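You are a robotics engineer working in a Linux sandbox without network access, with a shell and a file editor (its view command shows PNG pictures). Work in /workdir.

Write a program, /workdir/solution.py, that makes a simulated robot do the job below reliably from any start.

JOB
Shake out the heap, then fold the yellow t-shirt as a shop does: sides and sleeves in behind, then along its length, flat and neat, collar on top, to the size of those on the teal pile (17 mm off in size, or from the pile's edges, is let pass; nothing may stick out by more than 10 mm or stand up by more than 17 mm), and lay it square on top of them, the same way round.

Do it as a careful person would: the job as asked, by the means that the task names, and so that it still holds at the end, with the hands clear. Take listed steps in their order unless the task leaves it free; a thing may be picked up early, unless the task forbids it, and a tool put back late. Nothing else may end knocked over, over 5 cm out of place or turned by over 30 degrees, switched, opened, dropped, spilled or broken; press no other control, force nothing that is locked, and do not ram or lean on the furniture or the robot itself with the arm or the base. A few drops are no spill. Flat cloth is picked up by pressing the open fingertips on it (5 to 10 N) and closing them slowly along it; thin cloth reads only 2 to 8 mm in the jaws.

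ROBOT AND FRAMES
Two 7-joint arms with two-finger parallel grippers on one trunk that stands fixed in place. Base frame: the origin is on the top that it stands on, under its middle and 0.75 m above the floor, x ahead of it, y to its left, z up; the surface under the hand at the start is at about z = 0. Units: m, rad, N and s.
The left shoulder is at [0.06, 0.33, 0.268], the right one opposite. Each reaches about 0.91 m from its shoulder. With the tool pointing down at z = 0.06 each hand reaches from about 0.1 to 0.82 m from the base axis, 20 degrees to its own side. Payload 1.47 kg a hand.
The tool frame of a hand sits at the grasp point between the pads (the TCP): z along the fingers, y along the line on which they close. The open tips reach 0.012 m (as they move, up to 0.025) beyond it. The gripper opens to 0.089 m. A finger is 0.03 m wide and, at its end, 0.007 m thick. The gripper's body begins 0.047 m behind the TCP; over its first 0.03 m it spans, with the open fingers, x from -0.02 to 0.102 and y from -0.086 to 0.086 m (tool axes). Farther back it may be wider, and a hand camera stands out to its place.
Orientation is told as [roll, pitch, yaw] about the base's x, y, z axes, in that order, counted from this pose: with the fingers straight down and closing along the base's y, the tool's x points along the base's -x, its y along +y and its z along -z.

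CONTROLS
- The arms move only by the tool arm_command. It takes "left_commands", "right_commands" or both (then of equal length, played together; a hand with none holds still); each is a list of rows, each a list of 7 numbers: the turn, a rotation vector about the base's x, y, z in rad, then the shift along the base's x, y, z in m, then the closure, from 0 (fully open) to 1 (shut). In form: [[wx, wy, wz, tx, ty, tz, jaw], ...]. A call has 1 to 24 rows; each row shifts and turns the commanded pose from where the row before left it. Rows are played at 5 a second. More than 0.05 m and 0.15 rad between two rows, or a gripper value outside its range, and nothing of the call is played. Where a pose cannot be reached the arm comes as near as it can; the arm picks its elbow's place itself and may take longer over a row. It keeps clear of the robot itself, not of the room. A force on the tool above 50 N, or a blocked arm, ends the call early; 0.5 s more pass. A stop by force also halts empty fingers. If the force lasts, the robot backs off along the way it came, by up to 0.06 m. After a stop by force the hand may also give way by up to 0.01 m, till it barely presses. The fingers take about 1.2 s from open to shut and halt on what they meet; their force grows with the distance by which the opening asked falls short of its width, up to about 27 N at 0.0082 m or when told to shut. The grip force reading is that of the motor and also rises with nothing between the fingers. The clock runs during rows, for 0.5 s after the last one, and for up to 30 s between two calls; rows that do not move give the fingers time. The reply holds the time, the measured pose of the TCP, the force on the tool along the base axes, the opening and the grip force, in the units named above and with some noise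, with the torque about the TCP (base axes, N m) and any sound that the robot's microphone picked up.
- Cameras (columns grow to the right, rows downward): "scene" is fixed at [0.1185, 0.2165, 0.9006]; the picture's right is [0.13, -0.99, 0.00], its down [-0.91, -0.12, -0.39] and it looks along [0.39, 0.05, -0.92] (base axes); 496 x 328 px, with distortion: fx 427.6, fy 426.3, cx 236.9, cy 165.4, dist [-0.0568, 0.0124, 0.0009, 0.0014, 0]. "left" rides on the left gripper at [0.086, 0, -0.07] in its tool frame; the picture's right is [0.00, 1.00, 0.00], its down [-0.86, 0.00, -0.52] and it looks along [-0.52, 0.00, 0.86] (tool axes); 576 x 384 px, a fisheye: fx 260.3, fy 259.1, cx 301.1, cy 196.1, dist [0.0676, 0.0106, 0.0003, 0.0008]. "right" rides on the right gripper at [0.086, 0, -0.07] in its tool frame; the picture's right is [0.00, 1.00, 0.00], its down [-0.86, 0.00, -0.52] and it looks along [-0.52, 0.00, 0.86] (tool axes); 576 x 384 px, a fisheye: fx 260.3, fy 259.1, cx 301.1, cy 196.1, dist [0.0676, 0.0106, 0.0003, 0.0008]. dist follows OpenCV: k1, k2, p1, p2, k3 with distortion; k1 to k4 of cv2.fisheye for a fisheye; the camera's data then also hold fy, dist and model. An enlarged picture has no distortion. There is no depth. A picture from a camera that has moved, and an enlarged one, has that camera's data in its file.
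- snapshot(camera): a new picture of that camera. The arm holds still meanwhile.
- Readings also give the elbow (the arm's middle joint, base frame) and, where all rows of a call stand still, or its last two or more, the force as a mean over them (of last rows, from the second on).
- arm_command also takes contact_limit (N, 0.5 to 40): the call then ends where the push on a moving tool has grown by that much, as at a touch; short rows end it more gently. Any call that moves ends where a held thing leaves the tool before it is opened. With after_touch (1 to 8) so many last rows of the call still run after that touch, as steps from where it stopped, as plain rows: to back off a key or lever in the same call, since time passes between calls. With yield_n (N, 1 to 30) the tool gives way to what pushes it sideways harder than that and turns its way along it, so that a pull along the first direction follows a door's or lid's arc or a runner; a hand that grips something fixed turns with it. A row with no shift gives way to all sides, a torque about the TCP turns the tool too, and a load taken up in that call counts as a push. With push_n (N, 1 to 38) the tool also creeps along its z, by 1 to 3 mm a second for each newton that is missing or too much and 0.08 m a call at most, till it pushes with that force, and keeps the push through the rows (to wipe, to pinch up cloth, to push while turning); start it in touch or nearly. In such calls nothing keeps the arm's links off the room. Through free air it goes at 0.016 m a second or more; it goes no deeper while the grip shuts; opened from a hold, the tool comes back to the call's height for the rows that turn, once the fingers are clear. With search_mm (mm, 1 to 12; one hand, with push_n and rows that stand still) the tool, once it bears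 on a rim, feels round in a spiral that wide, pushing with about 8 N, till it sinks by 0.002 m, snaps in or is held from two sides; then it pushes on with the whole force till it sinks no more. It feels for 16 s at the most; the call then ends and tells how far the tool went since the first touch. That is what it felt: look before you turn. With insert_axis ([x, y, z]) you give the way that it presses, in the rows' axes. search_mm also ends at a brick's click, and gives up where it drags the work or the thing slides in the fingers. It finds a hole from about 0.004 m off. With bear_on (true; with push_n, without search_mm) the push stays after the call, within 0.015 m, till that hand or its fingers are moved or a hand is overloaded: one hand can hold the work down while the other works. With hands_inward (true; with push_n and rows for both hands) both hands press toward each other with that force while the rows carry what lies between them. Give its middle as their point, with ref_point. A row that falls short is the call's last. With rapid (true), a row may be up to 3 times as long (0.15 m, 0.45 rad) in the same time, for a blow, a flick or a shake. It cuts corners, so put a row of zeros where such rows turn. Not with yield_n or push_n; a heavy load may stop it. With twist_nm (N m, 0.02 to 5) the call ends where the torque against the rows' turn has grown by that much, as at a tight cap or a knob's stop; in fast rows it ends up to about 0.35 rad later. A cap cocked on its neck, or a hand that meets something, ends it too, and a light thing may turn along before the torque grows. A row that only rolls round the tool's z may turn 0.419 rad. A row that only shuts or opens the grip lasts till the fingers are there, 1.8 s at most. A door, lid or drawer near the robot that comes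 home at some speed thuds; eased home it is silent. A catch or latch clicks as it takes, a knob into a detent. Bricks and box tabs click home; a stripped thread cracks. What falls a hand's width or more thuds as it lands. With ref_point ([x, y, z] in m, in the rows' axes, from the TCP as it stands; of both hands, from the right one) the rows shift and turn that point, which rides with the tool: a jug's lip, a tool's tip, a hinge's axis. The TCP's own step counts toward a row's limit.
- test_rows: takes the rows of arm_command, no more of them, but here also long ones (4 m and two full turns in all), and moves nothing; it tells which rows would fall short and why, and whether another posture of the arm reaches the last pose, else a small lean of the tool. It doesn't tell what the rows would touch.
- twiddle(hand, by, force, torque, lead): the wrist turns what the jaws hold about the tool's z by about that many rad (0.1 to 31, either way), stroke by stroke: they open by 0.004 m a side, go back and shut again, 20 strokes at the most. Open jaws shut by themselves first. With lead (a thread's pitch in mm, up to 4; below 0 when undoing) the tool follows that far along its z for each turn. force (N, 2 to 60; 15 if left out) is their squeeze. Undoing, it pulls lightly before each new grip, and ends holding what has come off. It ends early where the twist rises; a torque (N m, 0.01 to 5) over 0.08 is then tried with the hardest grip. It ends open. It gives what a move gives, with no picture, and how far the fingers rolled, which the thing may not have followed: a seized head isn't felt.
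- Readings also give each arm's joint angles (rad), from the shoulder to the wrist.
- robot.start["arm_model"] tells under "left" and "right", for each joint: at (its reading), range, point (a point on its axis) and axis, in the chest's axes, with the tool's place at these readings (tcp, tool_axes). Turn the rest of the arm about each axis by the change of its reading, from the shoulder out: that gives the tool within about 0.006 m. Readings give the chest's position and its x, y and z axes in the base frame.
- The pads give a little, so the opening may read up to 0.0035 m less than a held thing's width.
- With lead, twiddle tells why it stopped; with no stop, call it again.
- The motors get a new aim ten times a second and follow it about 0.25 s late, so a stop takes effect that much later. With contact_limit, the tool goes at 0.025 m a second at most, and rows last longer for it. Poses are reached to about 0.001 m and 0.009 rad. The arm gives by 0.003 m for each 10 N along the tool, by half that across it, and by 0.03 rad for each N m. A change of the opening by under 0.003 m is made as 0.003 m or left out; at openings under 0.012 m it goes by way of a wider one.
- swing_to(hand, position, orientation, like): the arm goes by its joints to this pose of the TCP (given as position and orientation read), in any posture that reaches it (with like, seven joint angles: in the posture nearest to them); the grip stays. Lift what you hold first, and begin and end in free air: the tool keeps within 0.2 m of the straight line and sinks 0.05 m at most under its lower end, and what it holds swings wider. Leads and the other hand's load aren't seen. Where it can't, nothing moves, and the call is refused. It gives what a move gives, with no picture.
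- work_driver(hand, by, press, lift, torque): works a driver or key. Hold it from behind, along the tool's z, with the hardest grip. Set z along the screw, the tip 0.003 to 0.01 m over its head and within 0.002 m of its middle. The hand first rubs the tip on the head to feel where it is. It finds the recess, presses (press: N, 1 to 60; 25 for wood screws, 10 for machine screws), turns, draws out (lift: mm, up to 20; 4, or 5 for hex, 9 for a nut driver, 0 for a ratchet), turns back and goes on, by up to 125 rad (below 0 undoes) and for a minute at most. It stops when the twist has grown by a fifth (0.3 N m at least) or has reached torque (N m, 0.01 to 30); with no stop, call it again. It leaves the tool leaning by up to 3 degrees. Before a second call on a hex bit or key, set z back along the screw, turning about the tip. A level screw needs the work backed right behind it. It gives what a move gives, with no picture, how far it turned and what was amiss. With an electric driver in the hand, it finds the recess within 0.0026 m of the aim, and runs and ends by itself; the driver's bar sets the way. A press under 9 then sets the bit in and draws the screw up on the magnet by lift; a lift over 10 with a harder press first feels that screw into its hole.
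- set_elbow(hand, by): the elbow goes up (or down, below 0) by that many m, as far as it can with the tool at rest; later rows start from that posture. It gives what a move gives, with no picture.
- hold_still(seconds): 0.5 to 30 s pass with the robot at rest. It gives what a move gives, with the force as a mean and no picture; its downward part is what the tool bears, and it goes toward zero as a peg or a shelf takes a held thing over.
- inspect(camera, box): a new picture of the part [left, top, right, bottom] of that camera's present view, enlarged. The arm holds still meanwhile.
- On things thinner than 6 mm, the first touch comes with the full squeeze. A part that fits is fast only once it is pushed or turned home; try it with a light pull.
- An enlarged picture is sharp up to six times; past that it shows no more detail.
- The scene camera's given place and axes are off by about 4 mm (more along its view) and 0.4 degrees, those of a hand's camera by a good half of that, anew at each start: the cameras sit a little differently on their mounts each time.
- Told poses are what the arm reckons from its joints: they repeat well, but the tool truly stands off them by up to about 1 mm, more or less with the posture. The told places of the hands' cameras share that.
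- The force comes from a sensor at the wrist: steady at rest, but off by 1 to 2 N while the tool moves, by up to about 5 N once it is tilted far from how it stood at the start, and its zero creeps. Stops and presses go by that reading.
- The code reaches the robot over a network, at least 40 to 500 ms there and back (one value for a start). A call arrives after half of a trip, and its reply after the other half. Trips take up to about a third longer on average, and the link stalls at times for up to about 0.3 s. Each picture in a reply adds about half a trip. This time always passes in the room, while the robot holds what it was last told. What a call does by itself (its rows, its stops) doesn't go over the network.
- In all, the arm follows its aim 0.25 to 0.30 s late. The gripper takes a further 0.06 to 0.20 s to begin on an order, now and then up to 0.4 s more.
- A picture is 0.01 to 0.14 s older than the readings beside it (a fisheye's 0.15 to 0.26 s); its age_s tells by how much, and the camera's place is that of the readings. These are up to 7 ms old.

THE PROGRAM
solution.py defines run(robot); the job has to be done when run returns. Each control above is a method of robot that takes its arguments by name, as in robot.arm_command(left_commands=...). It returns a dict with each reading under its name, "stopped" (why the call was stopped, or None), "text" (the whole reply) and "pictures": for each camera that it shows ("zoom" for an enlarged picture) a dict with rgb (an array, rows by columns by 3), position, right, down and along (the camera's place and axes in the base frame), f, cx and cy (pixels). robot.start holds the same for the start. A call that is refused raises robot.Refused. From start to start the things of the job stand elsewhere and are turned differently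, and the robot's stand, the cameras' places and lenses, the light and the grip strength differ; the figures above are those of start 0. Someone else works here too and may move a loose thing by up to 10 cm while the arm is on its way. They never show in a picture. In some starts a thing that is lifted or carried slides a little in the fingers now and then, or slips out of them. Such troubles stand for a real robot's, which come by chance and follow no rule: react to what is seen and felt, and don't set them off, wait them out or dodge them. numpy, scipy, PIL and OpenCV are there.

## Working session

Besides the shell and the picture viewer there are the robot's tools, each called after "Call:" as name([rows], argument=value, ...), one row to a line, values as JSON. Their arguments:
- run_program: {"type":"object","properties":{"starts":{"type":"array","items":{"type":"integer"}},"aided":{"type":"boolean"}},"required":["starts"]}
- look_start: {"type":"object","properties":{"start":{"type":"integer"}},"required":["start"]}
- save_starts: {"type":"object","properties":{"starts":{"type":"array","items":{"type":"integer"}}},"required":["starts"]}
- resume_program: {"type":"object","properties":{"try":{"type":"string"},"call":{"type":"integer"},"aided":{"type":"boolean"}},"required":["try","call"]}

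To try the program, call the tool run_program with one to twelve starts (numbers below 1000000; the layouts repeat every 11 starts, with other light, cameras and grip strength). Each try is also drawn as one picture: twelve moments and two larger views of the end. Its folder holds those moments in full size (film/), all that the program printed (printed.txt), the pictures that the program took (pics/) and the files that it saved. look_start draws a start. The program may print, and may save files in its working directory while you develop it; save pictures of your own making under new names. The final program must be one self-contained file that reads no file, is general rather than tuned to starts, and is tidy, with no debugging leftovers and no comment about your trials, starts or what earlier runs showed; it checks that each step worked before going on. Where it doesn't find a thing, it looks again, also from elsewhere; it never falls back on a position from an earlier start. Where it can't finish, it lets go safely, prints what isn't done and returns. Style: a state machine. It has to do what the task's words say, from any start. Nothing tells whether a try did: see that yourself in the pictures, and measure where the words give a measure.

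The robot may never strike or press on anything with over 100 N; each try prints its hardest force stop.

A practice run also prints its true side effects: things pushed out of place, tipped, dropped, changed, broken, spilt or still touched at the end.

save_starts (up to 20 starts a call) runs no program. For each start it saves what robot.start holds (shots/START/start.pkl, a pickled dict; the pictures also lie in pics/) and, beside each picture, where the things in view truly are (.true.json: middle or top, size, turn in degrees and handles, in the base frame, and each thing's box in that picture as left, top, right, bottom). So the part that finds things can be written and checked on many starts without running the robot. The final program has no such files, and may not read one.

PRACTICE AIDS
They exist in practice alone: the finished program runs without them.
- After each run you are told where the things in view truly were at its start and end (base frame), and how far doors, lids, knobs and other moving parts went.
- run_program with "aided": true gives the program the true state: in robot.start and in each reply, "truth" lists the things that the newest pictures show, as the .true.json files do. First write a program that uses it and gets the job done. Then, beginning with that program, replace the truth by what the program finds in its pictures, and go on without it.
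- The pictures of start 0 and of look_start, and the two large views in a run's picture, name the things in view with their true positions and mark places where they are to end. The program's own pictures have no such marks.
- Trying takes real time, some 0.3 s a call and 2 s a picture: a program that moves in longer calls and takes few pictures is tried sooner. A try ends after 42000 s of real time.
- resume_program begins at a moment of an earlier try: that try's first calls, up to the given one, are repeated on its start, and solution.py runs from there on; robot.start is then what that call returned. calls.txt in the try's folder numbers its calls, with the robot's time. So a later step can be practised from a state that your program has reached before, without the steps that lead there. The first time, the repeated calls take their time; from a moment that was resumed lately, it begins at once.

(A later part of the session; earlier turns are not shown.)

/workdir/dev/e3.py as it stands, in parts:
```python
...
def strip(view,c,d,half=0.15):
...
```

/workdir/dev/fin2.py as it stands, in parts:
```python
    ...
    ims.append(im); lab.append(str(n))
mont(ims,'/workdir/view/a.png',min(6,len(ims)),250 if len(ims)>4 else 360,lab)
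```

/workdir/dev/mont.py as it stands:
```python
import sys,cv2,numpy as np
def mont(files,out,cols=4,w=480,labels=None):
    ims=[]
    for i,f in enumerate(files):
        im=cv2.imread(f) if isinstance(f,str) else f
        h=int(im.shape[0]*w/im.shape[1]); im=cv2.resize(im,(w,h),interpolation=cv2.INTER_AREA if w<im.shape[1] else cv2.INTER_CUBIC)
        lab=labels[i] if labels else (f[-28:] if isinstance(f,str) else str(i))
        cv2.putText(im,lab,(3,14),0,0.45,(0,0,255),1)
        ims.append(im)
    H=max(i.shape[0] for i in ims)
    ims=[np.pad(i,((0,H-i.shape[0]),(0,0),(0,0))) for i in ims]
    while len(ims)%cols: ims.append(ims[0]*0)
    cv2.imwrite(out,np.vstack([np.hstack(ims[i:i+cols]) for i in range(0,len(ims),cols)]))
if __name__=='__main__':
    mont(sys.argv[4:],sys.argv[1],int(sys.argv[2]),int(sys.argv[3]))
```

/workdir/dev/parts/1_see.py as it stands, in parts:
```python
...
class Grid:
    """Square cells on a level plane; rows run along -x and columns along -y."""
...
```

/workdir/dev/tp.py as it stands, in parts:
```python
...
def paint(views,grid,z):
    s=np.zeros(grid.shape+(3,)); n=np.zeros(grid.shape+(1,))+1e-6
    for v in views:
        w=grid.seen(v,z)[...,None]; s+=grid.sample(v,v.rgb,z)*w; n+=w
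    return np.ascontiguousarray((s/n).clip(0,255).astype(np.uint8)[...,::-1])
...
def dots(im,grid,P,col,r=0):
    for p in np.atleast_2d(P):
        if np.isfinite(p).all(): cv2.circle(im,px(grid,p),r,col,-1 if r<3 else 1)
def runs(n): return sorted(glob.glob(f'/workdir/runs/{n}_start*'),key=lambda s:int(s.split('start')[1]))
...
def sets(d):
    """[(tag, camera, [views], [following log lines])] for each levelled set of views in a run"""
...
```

Call:
run_program(starts=[100,101,102,103,104,105,106,107,108,109,110,111], aided=true)

```text
start 100: the program ran to its end; ended at 513 s after 318 calls; force stops 0; side effects: none; picture: runs/035_start100/film.png
truly, at the start (base frame, m): yellow t-shirt middle [0.497, 0.276, 0.032], its own corners (two of the hem, then the upper outer ends) [[0.491, 0.355, 0.001], [0.501, 0.283, 0.001], [0.4, 0.224, 0.001], [0.573, 0.333, 0.001]], the middle of its top edge [0.477, 0.192, 0.005], 21% lying open; letter e tile middle [0.575, 0.241, 0.626], turned -90.0 degrees; letter m tile middle [0.575, 0.29, 0.626], turned -90.0 degrees; folded teal t-shirt middle [0.2, 0.133, 0.031], turned -78.0 degrees; letter tray middle [0.625, 0.29, 0.614], turned -90.0 degrees; folded teal t-shirt middle [0.206, 0.139, 0.01], turned -78.0 degrees
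truly, at the end (base frame, m): yellow t-shirt middle [0.498, -0.285, 0.006], its own corners (two of the hem, then the upper outer ends) [[0.333, -0.079, 0.008], [0.269, -0.34, 0.002], [0.505, -0.498, 0.001], [0.61, -0.092, 0.01]], the middle of its top edge [0.592, -0.348, 0.009], 78% lying open; folded teal t-shirt middle [0.2, 0.133, 0.031], turned -78.0 degrees; folded teal t-shirt middle [0.206, 0.139, 0.01], turned -78.0 degrees; letter e tile middle [0.575, 0.241, 0.626], turned -90.0 degrees
SHAKE_OUT: the cloth has slipped out of a hand
OPEN_OUT: a pinch has missed the cloth
OPEN_OUT: a pinch has missed the cloth
OPEN_OUT: stopped in row 12 (right hand): the held thing left the tool; the commanded pose is now the measured one
stop not flat

start 101: the program ran to its end; ended at 538 s after 348 calls; force stops 0; side effects: none; picture: runs/035_start101/film.png
truly, at the start (base frame, m): yellow t-shirt middle [0.495, 0.302, 0.032], its own corners (two of the hem, then the upper outer ends) [[0.503, 0.38, 0.001], [0.499, 0.308, 0.001], [0.389, 0.269, 0.001], [0.58, 0.343, 0.001]], the middle of its top edge [0.459, 0.223, 0.005], 21% lying open; folded teal t-shirt middle [0.206, 0.067, 0.031], turned -76.0 degrees; folded teal t-shirt middle [0.212, 0.07, 0.01], turned -76.0 degrees; letter tray middle [0.625, 0.29, 0.614], turned -90.0 degrees
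truly, at the end (base frame, m): yellow t-shirt middle [0.528, -0.281, 0.007], its own corners (two of the hem, then the upper outer ends) [[0.324, -0.113, 0.007], [0.315, -0.425, 0.011], [0.614, -0.52, 0.01], [0.635, -0.046, 0.015]], the middle of its top edge [0.614, -0.286, 0.002], 81% lying open
SHAKE_OUT: the cloth has slipped out of a hand
OPEN_OUT: the place to pinch is out of reach
OPEN_OUT: the place to pinch is out of reach
OPEN_OUT: the place to pinch is out of reach
OPEN_OUT: the place to pinch is out of reach
OPEN_OUT: the place to pinch is out of reach
OPEN_OUT: the place to pinch is out of reach
OPEN_OUT: the place to pinch is out of reach
OPEN_OUT: the place to pinch is out of reach
OPEN_OUT: the place to pinch is out of reach
stop not flat

start 102: the program ran to its end; ended at 228 s after 138 calls; force stops 0; side effects: none; picture: runs/035_start102/film.png
truly, at the start (base frame, m): yellow t-shirt middle [0.467, 0.27, 0.032], its own corners (two of the hem, then the upper outer ends) [[0.433, 0.342, 0.001], [0.468, 0.277, 0.001], [0.393, 0.187, 0.001], [0.518, 0.349, 0.001]], the middle of its top edge [0.477, 0.183, 0.005], 20% lying open; folded teal t-shirt middle [0.21, 0.049, 0.031], turned -60.0 degrees; folded teal t-shirt middle [0.214, 0.046, 0.01], turned -60.0 degrees
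truly, at the end (base frame, m): yellow t-shirt middle [0.437, -0.259, 0.006], its own corners (two of the hem, then the upper outer ends) [[0.198, -0.139, 0.002], [0.248, -0.446, 0.005], [0.547, -0.396, 0.002], [0.482, -0.082, 0.007]], the middle of its top edge [0.632, -0.229, 0.002], 89% lying open; folded teal t-shirt middle [0.21, 0.049, 0.031], turned -60.0 degrees; folded teal t-shirt middle [0.214, 0.046, 0.01], turned -60.0 degrees
SHAKE_OUT: the cloth has slipped out of a hand
stop flat again after 121 s

start 103: the program ran to its end; ended at 280 s after 180 calls; force stops 0; side effects: none; picture: runs/035_start103/film.png
truly, at the start (base frame, m): yellow t-shirt middle [0.501, 0.291, 0.032], its own corners (two of the hem, then the upper outer ends) [[0.516, 0.369, 0.001], [0.506, 0.296, 0.001], [0.394, 0.267, 0.001], [0.589, 0.325, 0.001]], the middle of its top edge [0.459, 0.215, 0.005], 21% lying open; letter e tile middle [0.575, 0.388, 0.626], turned -90.0 degrees; folded teal t-shirt middle [0.235, 0.075, 0.031], turned -57.0 degrees; folded teal t-shirt middle [0.238, 0.073, 0.01], turned -57.0 degrees; letter a tile middle [0.575, 0.339, 0.626], turned -90.0 degrees; letter m tile middle [0.575, 0.29, 0.626], turned -90.0 degrees; letter tray middle [0.625, 0.29, 0.614], turned -90.0 degrees
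truly, at the end (base frame, m): yellow t-shirt middle [0.422, -0.265, 0.006], its own corners (two of the hem, then the upper outer ends) [[0.198, -0.149, 0.007], [0.256, -0.425, 0.002], [0.513, -0.399, 0.007], [0.477, -0.056, 0.009]], the middle of its top edge [0.619, -0.243, 0.002], 88% lying open; folded teal t-shirt middle [0.235, 0.075, 0.031], turned -57.0 degrees; folded teal t-shirt middle [0.238, 0.073, 0.01], turned -57.0 degrees
LAY_FLAT: the cloth has slipped out of a hand
stop flat again after 159 s

start 104: the program ran to its end; ended at 342 s after 166 calls; force stops 0; side effects: none; picture: runs/035_start104/film.png
truly, at the start (base frame, m): yellow t-shirt middle [0.502, 0.26, 0.032], its own corners (two of the hem, then the upper outer ends) [[0.527, 0.335, 0.001], [0.507, 0.265, 0.001], [0.392, 0.251, 0.001], [0.593, 0.282, 0.001]], the middle of its top edge [0.449, 0.191, 0.005], 20% lying open; folded teal t-shirt middle [0.228, 0.081, 0.031], turned -90.0 degrees; folded teal t-shirt middle [0.233, 0.08, 0.01], turned -90.0 degrees
truly, at the end (base frame, m): yellow t-shirt middle [0.44, -0.257, 0.005], its own corners (two of the hem, then the upper outer ends) [[0.192, -0.14, 0.002], [0.251, -0.449, 0.006], [0.552, -0.4, 0.001], [0.487, -0.073, 0.008]], the middle of its top edge [0.636, -0.222, 0.002], 93% lying open; folded teal t-shirt middle [0.228, 0.081, 0.031], turned -90.0 degrees; folded teal t-shirt middle [0.233, 0.08, 0.01], turned -90.0 degrees
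LAY_FLAT: the cloth has slipped out of a hand
stop flat again after 190 s

start 105: the program ran to its end; ended at 589 s after 383 calls; force stops 0; side effects: none; picture: runs/035_start105/film.png
truly, at the start (base frame, m): yellow t-shirt middle [0.441, 0.341, 0.032], its own corners (two of the hem, then the upper outer ends) [[0.449, 0.42, 0.001], [0.445, 0.347, 0.001], [0.335, 0.308, 0.001], [0.525, 0.383, 0.001]], the middle of its top edge [0.405, 0.262, 0.005], 21% lying open; cookie stamp block middle [0.575, 0.07, 0.632], turned -90.0 degrees; folded teal t-shirt middle [0.199, 0.102, 0.031], turned -101.0 degrees; folded teal t-shirt middle [0.203, 0.093, 0.01], turned -101.0 degrees
truly, at the end (base frame, m): yellow t-shirt middle [0.509, -0.314, 0.005], its own corners (two of the hem, then the upper outer ends) [[0.562, -0.47, 0.002], [0.488, -0.399, 0.013], [0.63, -0.077, 0.013], [0.275, -0.391, 0.003]], the middle of its top edge [0.4, -0.16, 0.002], 76% lying open; folded teal t-shirt middle [0.199, 0.102, 0.031], turned -101.0 degrees; folded teal t-shirt middle [0.203, 0.093, 0.01], turned -101.0 degrees
FOLD_SIDES: the cloth has slipped out of a hand
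OPEN_OUT: a pinch has missed the cloth
OPEN_OUT: a pinch has missed the cloth
OPEN_OUT: stopped in row 12 (right hand): the held thing left the tool; the commanded pose is now the measured one
OPEN_OUT: the place to pinch is out of reach
OPEN_OUT: the place to pinch is out of reach
OPEN_OUT: the place to pinch is out of reach
stop not flat

start 106: the program ran to its end; ended at 587 s after 366 calls; force stops 0; side effects: none; picture: runs/035_start106/film.png
truly, at the start (base frame, m): yellow t-shirt middle [0.52, 0.322, 0.032], its own corners (two of the hem, then the upper outer ends) [[0.505, 0.4, 0.001], [0.522, 0.329, 0.001], [0.428, 0.261, 0.001], [0.589, 0.387, 0.001]], the middle of its top edge [0.508, 0.236, 0.005], 20% lying open; folded teal t-shirt middle [0.214, 0.094, 0.031], turned -76.0 degrees; letter v tile middle [0.575, 0.192, 0.626], turned -90.0 degrees; folded teal t-shirt middle [0.219, 0.098, 0.01], turned -76.0 degrees; letter tray middle [0.625, 0.29, 0.614], turned -90.0 degrees
truly, at the end (base frame, m): yellow t-shirt middle [0.559, -0.321, 0.008], its own corners (two of the hem, then the upper outer ends) [[0.588, -0.401, 0.002], [0.606, -0.466, 0.01], [0.37, -0.44, 0.001], [0.655, -0.081, 0.01]], the middle of its top edge [0.426, -0.193, 0.002], 67% lying open; folded teal t-shirt middle [0.214, 0.094, 0.031], turned -76.0 degrees; folded teal t-shirt middle [0.219, 0.098, 0.01], turned -76.0 degrees; letter v tile middle [0.575, 0.192, 0.626], turned -90.0 degrees
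FOLD_SIDES: the cloth has slipped out of a hand
OPEN_OUT: the cloth has slipped out of a hand
OPEN_OUT: the place to pinch is out of reach
OPEN_OUT: the place to pinch is out of reach
OPEN_OUT: the place to pinch is out of reach
stop not flat

start 107: the program ran to its end; ended at 711 s after 393 calls; force stops 0; side effects: none; picture: runs/035_start107/film.png
truly, at the start (base frame, m): yellow t-shirt middle [0.46, 0.289, 0.032], its own corners (two of the hem, then the upper outer ends) [[0.453, 0.368, 0.001], [0.464, 0.296, 0.001], [0.363, 0.237, 0.001], [0.536, 0.346, 0.001]], the middle of its top edge [0.44, 0.205, 0.005], 21% lying open; folded teal t-shirt middle [0.2, 0.062, 0.031], turned -76.0 degrees; folded teal t-shirt middle [0.206, 0.066, 0.01], turned -76.0 degrees
truly, at the end (base frame, m): yellow t-shirt middle [0.589, -0.299, 0.013], its own corners (two of the hem, then the upper outer ends) [[0.443, -0.277, 0.005], [0.61, -0.095, 0.002], [0.636, -0.115, 0.024], [0.581, -0.45, 0.009]], the middle of its top edge [0.508, -0.321, 0.007], 37% lying open; folded teal t-shirt middle [0.2, 0.062, 0.031], turned -76.0 degrees; folded teal t-shirt middle [0.206, 0.066, 0.01], turned -76.0 degrees
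FOLD_LENGTH: the cloth has slipped out of a hand
LAY_FLAT: the place to pinch is out of reach
LAY_FLAT: the place to pinch is out of reach
LAY_FLAT: the place to pinch is out of reach
stop not flat

start 108: the program ran to its end; ended at 676 s after 395 calls; force stops 0; side effects: none; picture: runs/035_start108/film.png
truly, at the start (base frame, m): yellow t-shirt middle [0.498, 0.285, 0.032], its own corners (two of the hem, then the upper outer ends) [[0.499, 0.364, 0.001], [0.502, 0.291, 0.001], [0.396, 0.242, 0.001], [0.578, 0.334, 0.001]], the middle of its top edge [0.47, 0.202, 0.005], 20% lying open; folded teal t-shirt middle [0.229, 0.044, 0.031], turned -79.0 degrees; folded teal t-shirt middle [0.235, 0.049, 0.01], turned -79.0 degrees
truly, at the end (base frame, m): yellow t-shirt middle [0.523, -0.29, 0.006], its own corners (two of the hem, then the upper outer ends) [[0.311, -0.141, 0.009], [0.327, -0.455, 0.002], [0.629, -0.481, 0.01], [0.638, -0.045, 0.008]], the middle of its top edge [0.559, -0.282, 0.002], 75% lying open; folded teal t-shirt middle [0.229, 0.044, 0.031], turned -79.0 degrees; folded teal t-shirt middle [0.235, 0.049, 0.01], turned -79.0 degrees
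FOLD_LENGTH: the cloth has slipped out of a hand
OPEN_OUT: the place to pinch is out of reach
OPEN_OUT: the place to pinch is out of reach
OPEN_OUT: the place to pinch is out of reach
OPEN_OUT: the place to pinch is out of reach
OPEN_OUT: the place to pinch is out of reach
OPEN_OUT: the place to pinch is out of reach
OPEN_OUT: the place to pinch is out of reach
stop not flat

start 109: the program ran to its end; ended at 585 s after 286 calls; force stops 0; side effects: none; picture: runs/035_start109/film.png
truly, at the start (base frame, m): yellow t-shirt middle [0.51, 0.271, 0.032], its own corners (two of the hem, then the upper outer ends) [[0.51, 0.35, 0.001], [0.514, 0.277, 0.001], [0.409, 0.226, 0.001], [0.59, 0.322, 0.001]], the middle of its top edge [0.483, 0.188, 0.005], 21% lying open; folded teal t-shirt middle [0.258, 0.041, 0.031], turned -121.0 degrees; letter v tile middle [0.575, 0.192, 0.626], turned -90.0 degrees; letter e tile middle [0.575, 0.388, 0.626], turned -90.0 degrees; cookie stamp block middle [0.625, 0.02, 0.632], turned -90.0 degrees; folded teal t-shirt middle [0.258, 0.042, 0.01], turned -121.0 degrees; letter e tile middle [0.575, 0.241, 0.626], turned -90.0 degrees; letter a tile middle [0.575, 0.339, 0.626], turned -90.0 degrees; letter k tile middle [0.625, 0.388, 0.626], turned 90.0 degrees; letter m tile middle [0.575, 0.29, 0.626], turned -90.0 degrees; letter o tile middle [0.625, 0.339, 0.626], turned -90.0 degrees; letter tray middle [0.625, 0.29, 0.614], turned -90.0 degrees
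truly, at the end (base frame, m): yellow t-shirt middle [0.555, -0.229, 0.01], its own corners (two of the hem, then the upper outer ends) [[0.5, -0.274, 0.005], [0.665, -0.472, 0.003], [0.367, -0.331, 0.01], [0.625, -0.078, 0.037]], the middle of its top edge [0.472, -0.095, 0.002], 57% lying open; folded teal t-shirt middle [0.258, 0.041, 0.031], turned -121.0 degrees; folded teal t-shirt middle [0.258, 0.042, 0.01], turned -121.0 degrees; letter v tile middle [0.575, 0.192, 0.626], turned -90.0 degrees; letter e tile middle [0.575, 0.241, 0.626], turned -90.0 degrees
LAY_FLAT: the cloth has slipped out of a hand
stop not flat

start 110: the program ran to its end; ended at 349 s after 229 calls; force stops 0; side effects: none; picture: runs/035_start110/film.png
truly, at the start (base frame, m): yellow t-shirt middle [0.442, 0.291, 0.032], its own corners (two of the hem, then the upper outer ends) [[0.461, 0.368, 0.001], [0.447, 0.297, 0.001], [0.333, 0.273, 0.001], [0.532, 0.321, 0.001]], the middle of its top edge [0.396, 0.218, 0.005], 21% lying open; folded teal t-shirt middle [0.214, 0.06, 0.031], turned -91.0 degrees; folded teal t-shirt middle [0.218, 0.058, 0.01], turned -91.0 degrees
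truly, at the end (base frame, m): yellow t-shirt middle [0.442, -0.261, 0.005], its own corners (two of the hem, then the upper outer ends) [[0.194, -0.136, 0.002], [0.251, -0.448, 0.006], [0.56, -0.41, 0.001], [0.498, -0.087, 0.004]], the middle of its top edge [0.637, -0.232, 0.002], 93% lying open; folded teal t-shirt middle [0.214, 0.06, 0.031], turned -91.0 degrees; folded teal t-shirt middle [0.218, 0.058, 0.01], turned -91.0 degrees
SHAKE_OUT: the cloth has slipped out of a hand
OPEN_OUT: the place to pinch is out of reach
OPEN_OUT: the place to pinch is out of reach
OPEN_OUT: the place to pinch is out of reach
stop flat again after 288 s

start 111: the program ran to its end; ended at 555 s after 308 calls; force stops 0; side effects: none; picture: runs/035_start111/film.png
truly, at the start (base frame, m): yellow t-shirt middle [0.497, 0.276, 0.032], its own corners (two of the hem, then the upper outer ends) [[0.49, 0.355, 0.001], [0.501, 0.283, 0.001], [0.4, 0.224, 0.001], [0.573, 0.334, 0.001]], the middle of its top edge [0.477, 0.192, 0.005], 21% lying open; folded teal t-shirt middle [0.2, 0.134, 0.031], turned -78.0 degrees; folded teal t-shirt middle [0.206, 0.139, 0.01], turned -78.0 degrees
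truly, at the end (base frame, m): yellow t-shirt middle [0.522, -0.28, 0.008], its own corners (two of the hem, then the upper outer ends) [[0.341, -0.099, 0.01], [0.329, -0.401, 0.002], [0.633, -0.501, 0.012], [0.637, -0.069, 0.016]], the middle of its top edge [0.564, -0.288, 0.002], 73% lying open; folded teal t-shirt middle [0.2, 0.134, 0.031], turned -78.0 degrees; folded teal t-shirt middle [0.206, 0.139, 0.01], turned -78.0 degrees
SHAKE_OUT: the cloth has slipped out of a hand
OPEN_OUT: the place to pinch is out of reach
OPEN_OUT: the place to pinch is out of reach
OPEN_OUT: the place to pinch is out of reach
OPEN_OUT: the place to pinch is out of reach
OPEN_OUT: the place to pinch is out of reach
OPEN_OUT: the place to pinch is out of reach
OPEN_OUT: the place to pinch is out of reach
stop not flat
```

```bash
cd /workdir; cp dev/final_v2.py solution.py; ls runs | tail -1
```

```text
035_start111
```

```bash
cd /workdir
cat > dev/seq.py <<'E'
"""seq.py RUN starts: what each look after the slip saw, with the grips"""
from tp import *
ims=[];lab=[];COLS=9
for d in runs(sys.argv[1]):
    n=d[-3:]
    if n not in sys.argv[2:]: continue
    on=False; row=[]; last=None
    for tag,cam,V,L in sets(d):
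        if on and tag!='pile':
            g=Grid(0.14,0.74,-0.68,0.2 if cam=='right' else 0.45,0.004) ; g=Grid(0.14,0.72,-0.68,0.0,0.004) if 0 else g
            y0=-0.66 if cam=='right' else -0.3; g=Grid(0.14,0.72,y0,y0+0.8,0.004); im=paint(V,g,0.004)
            G=[l for l in L if l.startswith('GRIPS')]; M=[l for l in L if l.startswith('MISHAP')]
            if G:
                P=np.array(eval('['+G[0][6:].strip().replace('] [','],[')+']'))/1e3
                dots(im,g,P[:1],(0,0,255),4); dots(im,g,P[1:],(255,0,0),4)
            t=tag+(' !'+M[0].split()[-1][:5] if M else '')
            if not(M and 'reach' in M[0] and t==last): row.append((im,n+' '+t))
            last=t
        on=on or any(l.startswith('SLIP') for l in L)
    row=row[:COLS]; row+=[(row[0][0]*0,'')]*(COLS-len(row)); ims+=[r[0] for r in row]; lab+=[r[1] for r in row]
mont(ims,'/workdir/view/a.png',COLS,204,lab)
E
cd dev; python3 seq.py 035 100 101 102 103 104 105 106 107 108 109 110 111; cd ..; for n in 100 101 102 103 104 105 106 107 108 109 110 111; do echo $n $(grep -h TAUT runs/035_start$n/log.txt | cut -c6-); done
```

```text
100 0.438 0.504 0.359 0.355 0.465 0.344
101 0.478 0.481 0.479 0.475
102 0.474 0.478
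103 0.471 0.499 0.435
104 0.470 0.494 0.431
105 0.478 0.458 0.392 0.359 0.415
106 0.476 0.440 0.316 0.512 0.452 0.437
107 0.479 0.308 0.368 0.462 0.376 0.407
108 0.430 0.331 0.496 0.443
109 0.441 0.453 0.392 0.457
110 0.462 0.482 0.457
111 0.468 0.485 0.474 0.464
```

View /workdir/view/a.png

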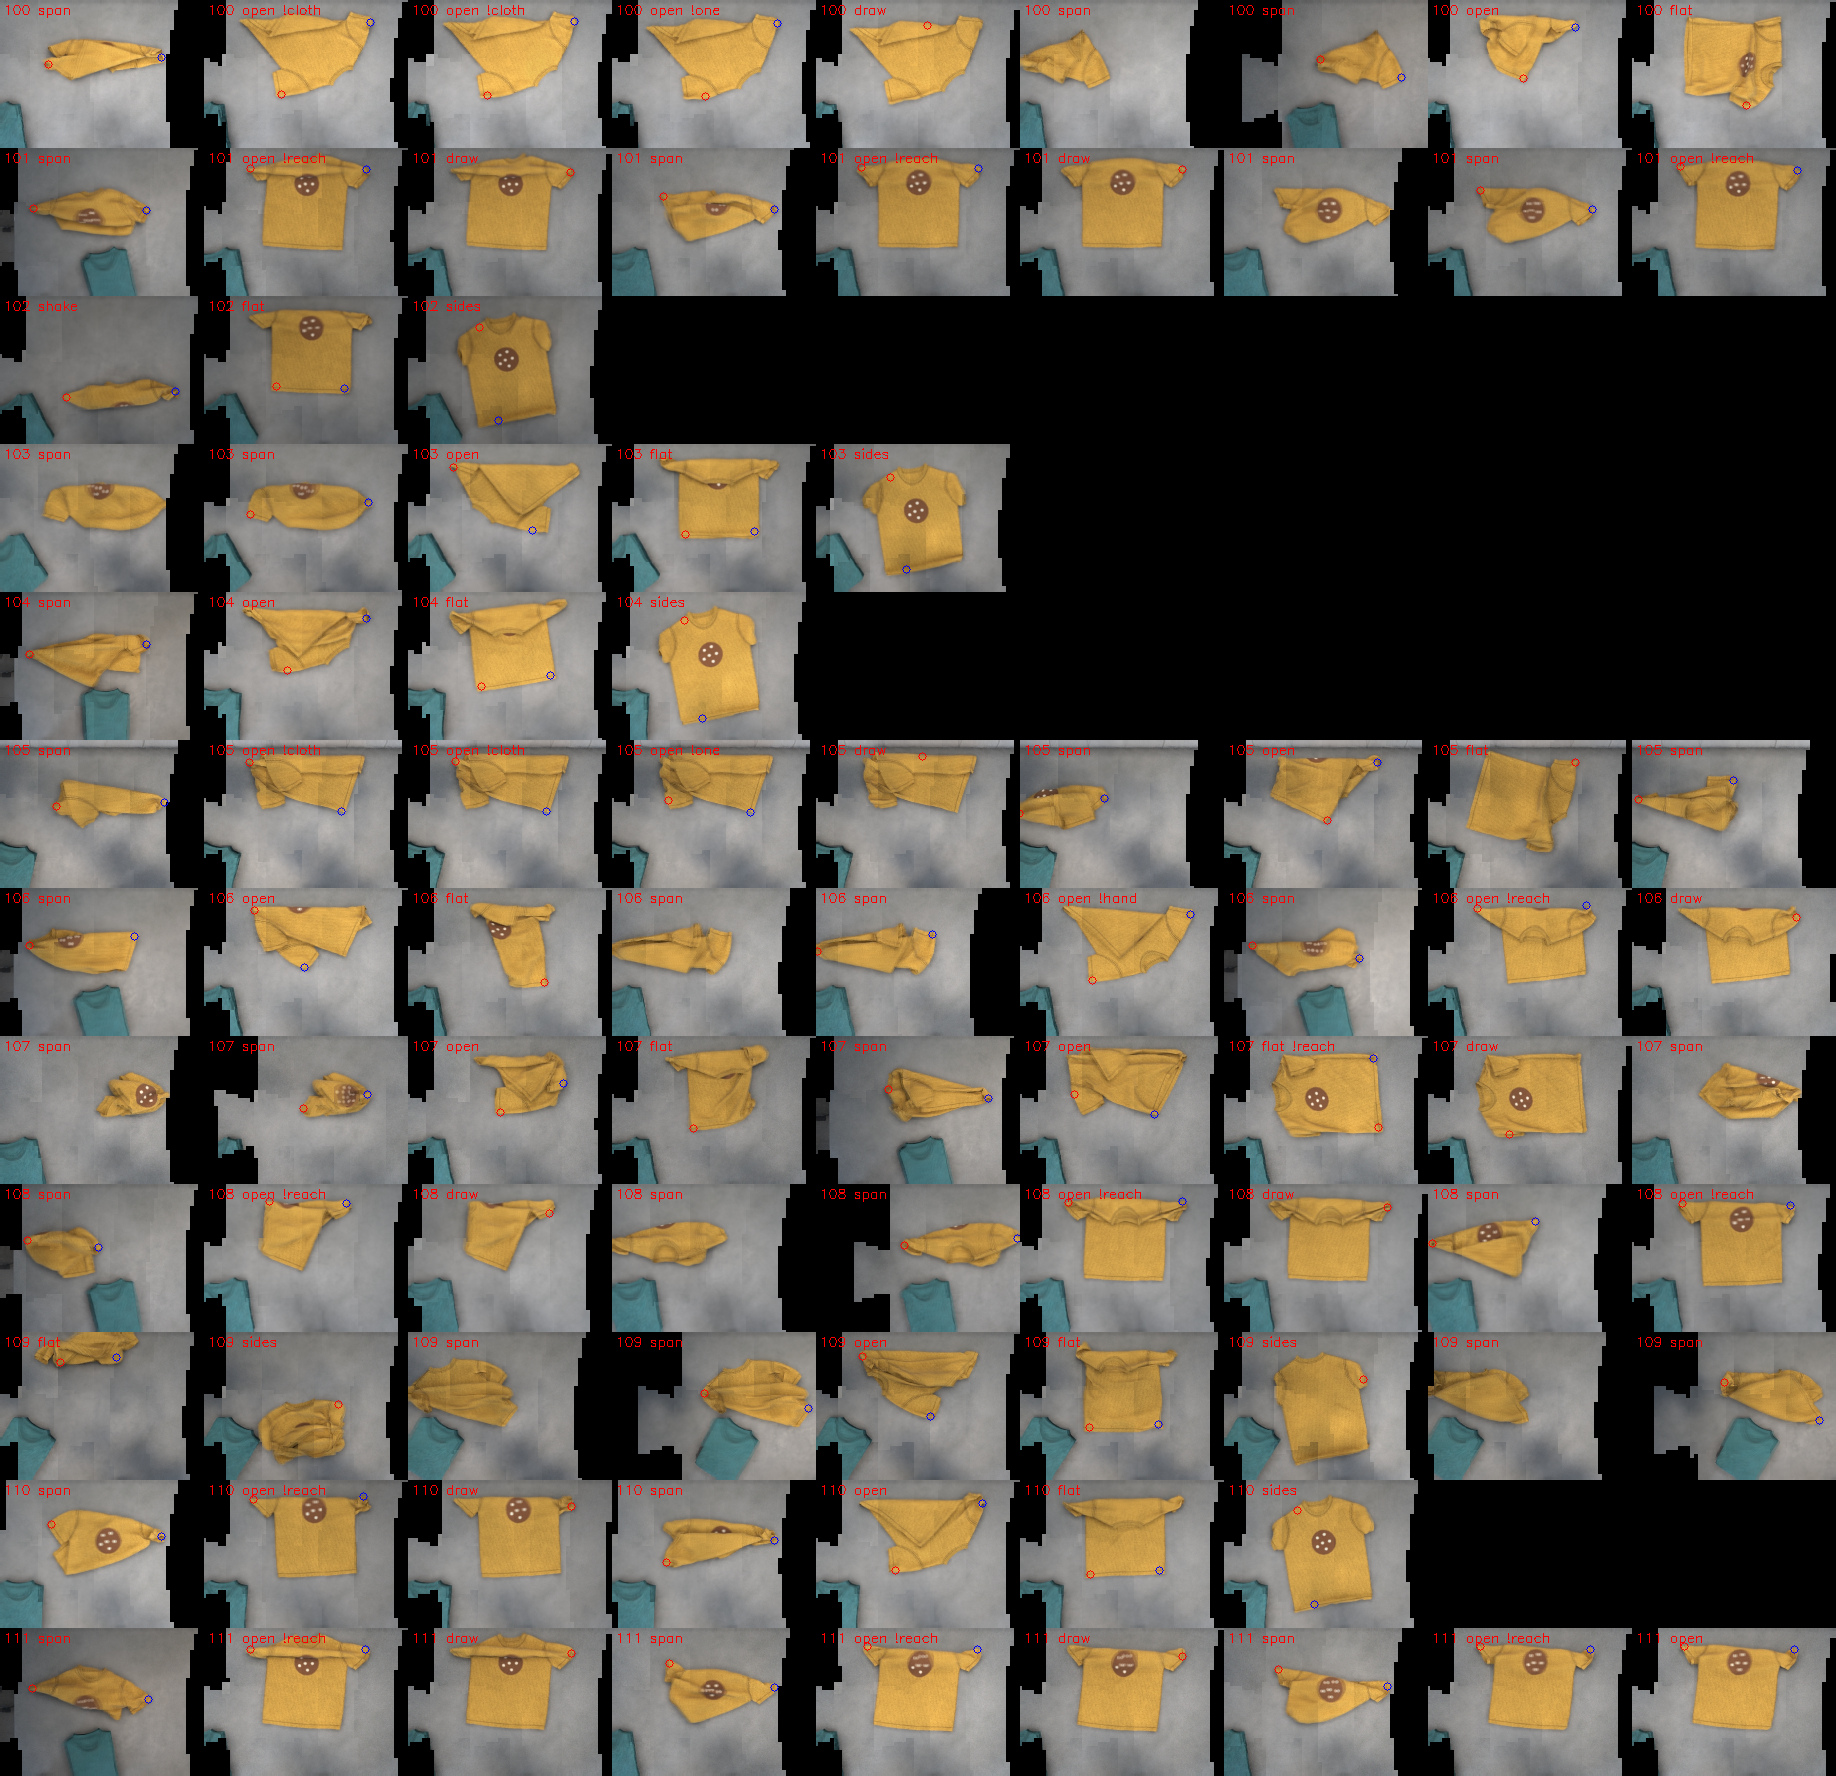

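```bash
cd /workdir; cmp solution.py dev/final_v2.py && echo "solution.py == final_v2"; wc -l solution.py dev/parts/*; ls
```

```text
solution.py == final_v2
  1345 solution.py
    81 dev/parts/0_head.py
   366 dev/parts/1_see.py
   384 dev/parts/2_move.py
   179 dev/parts/3_job.py
   441 dev/parts/4_run.py
  2796 total
__pycache__
dev
pics
runs
shots
solution.py
start0
view
```

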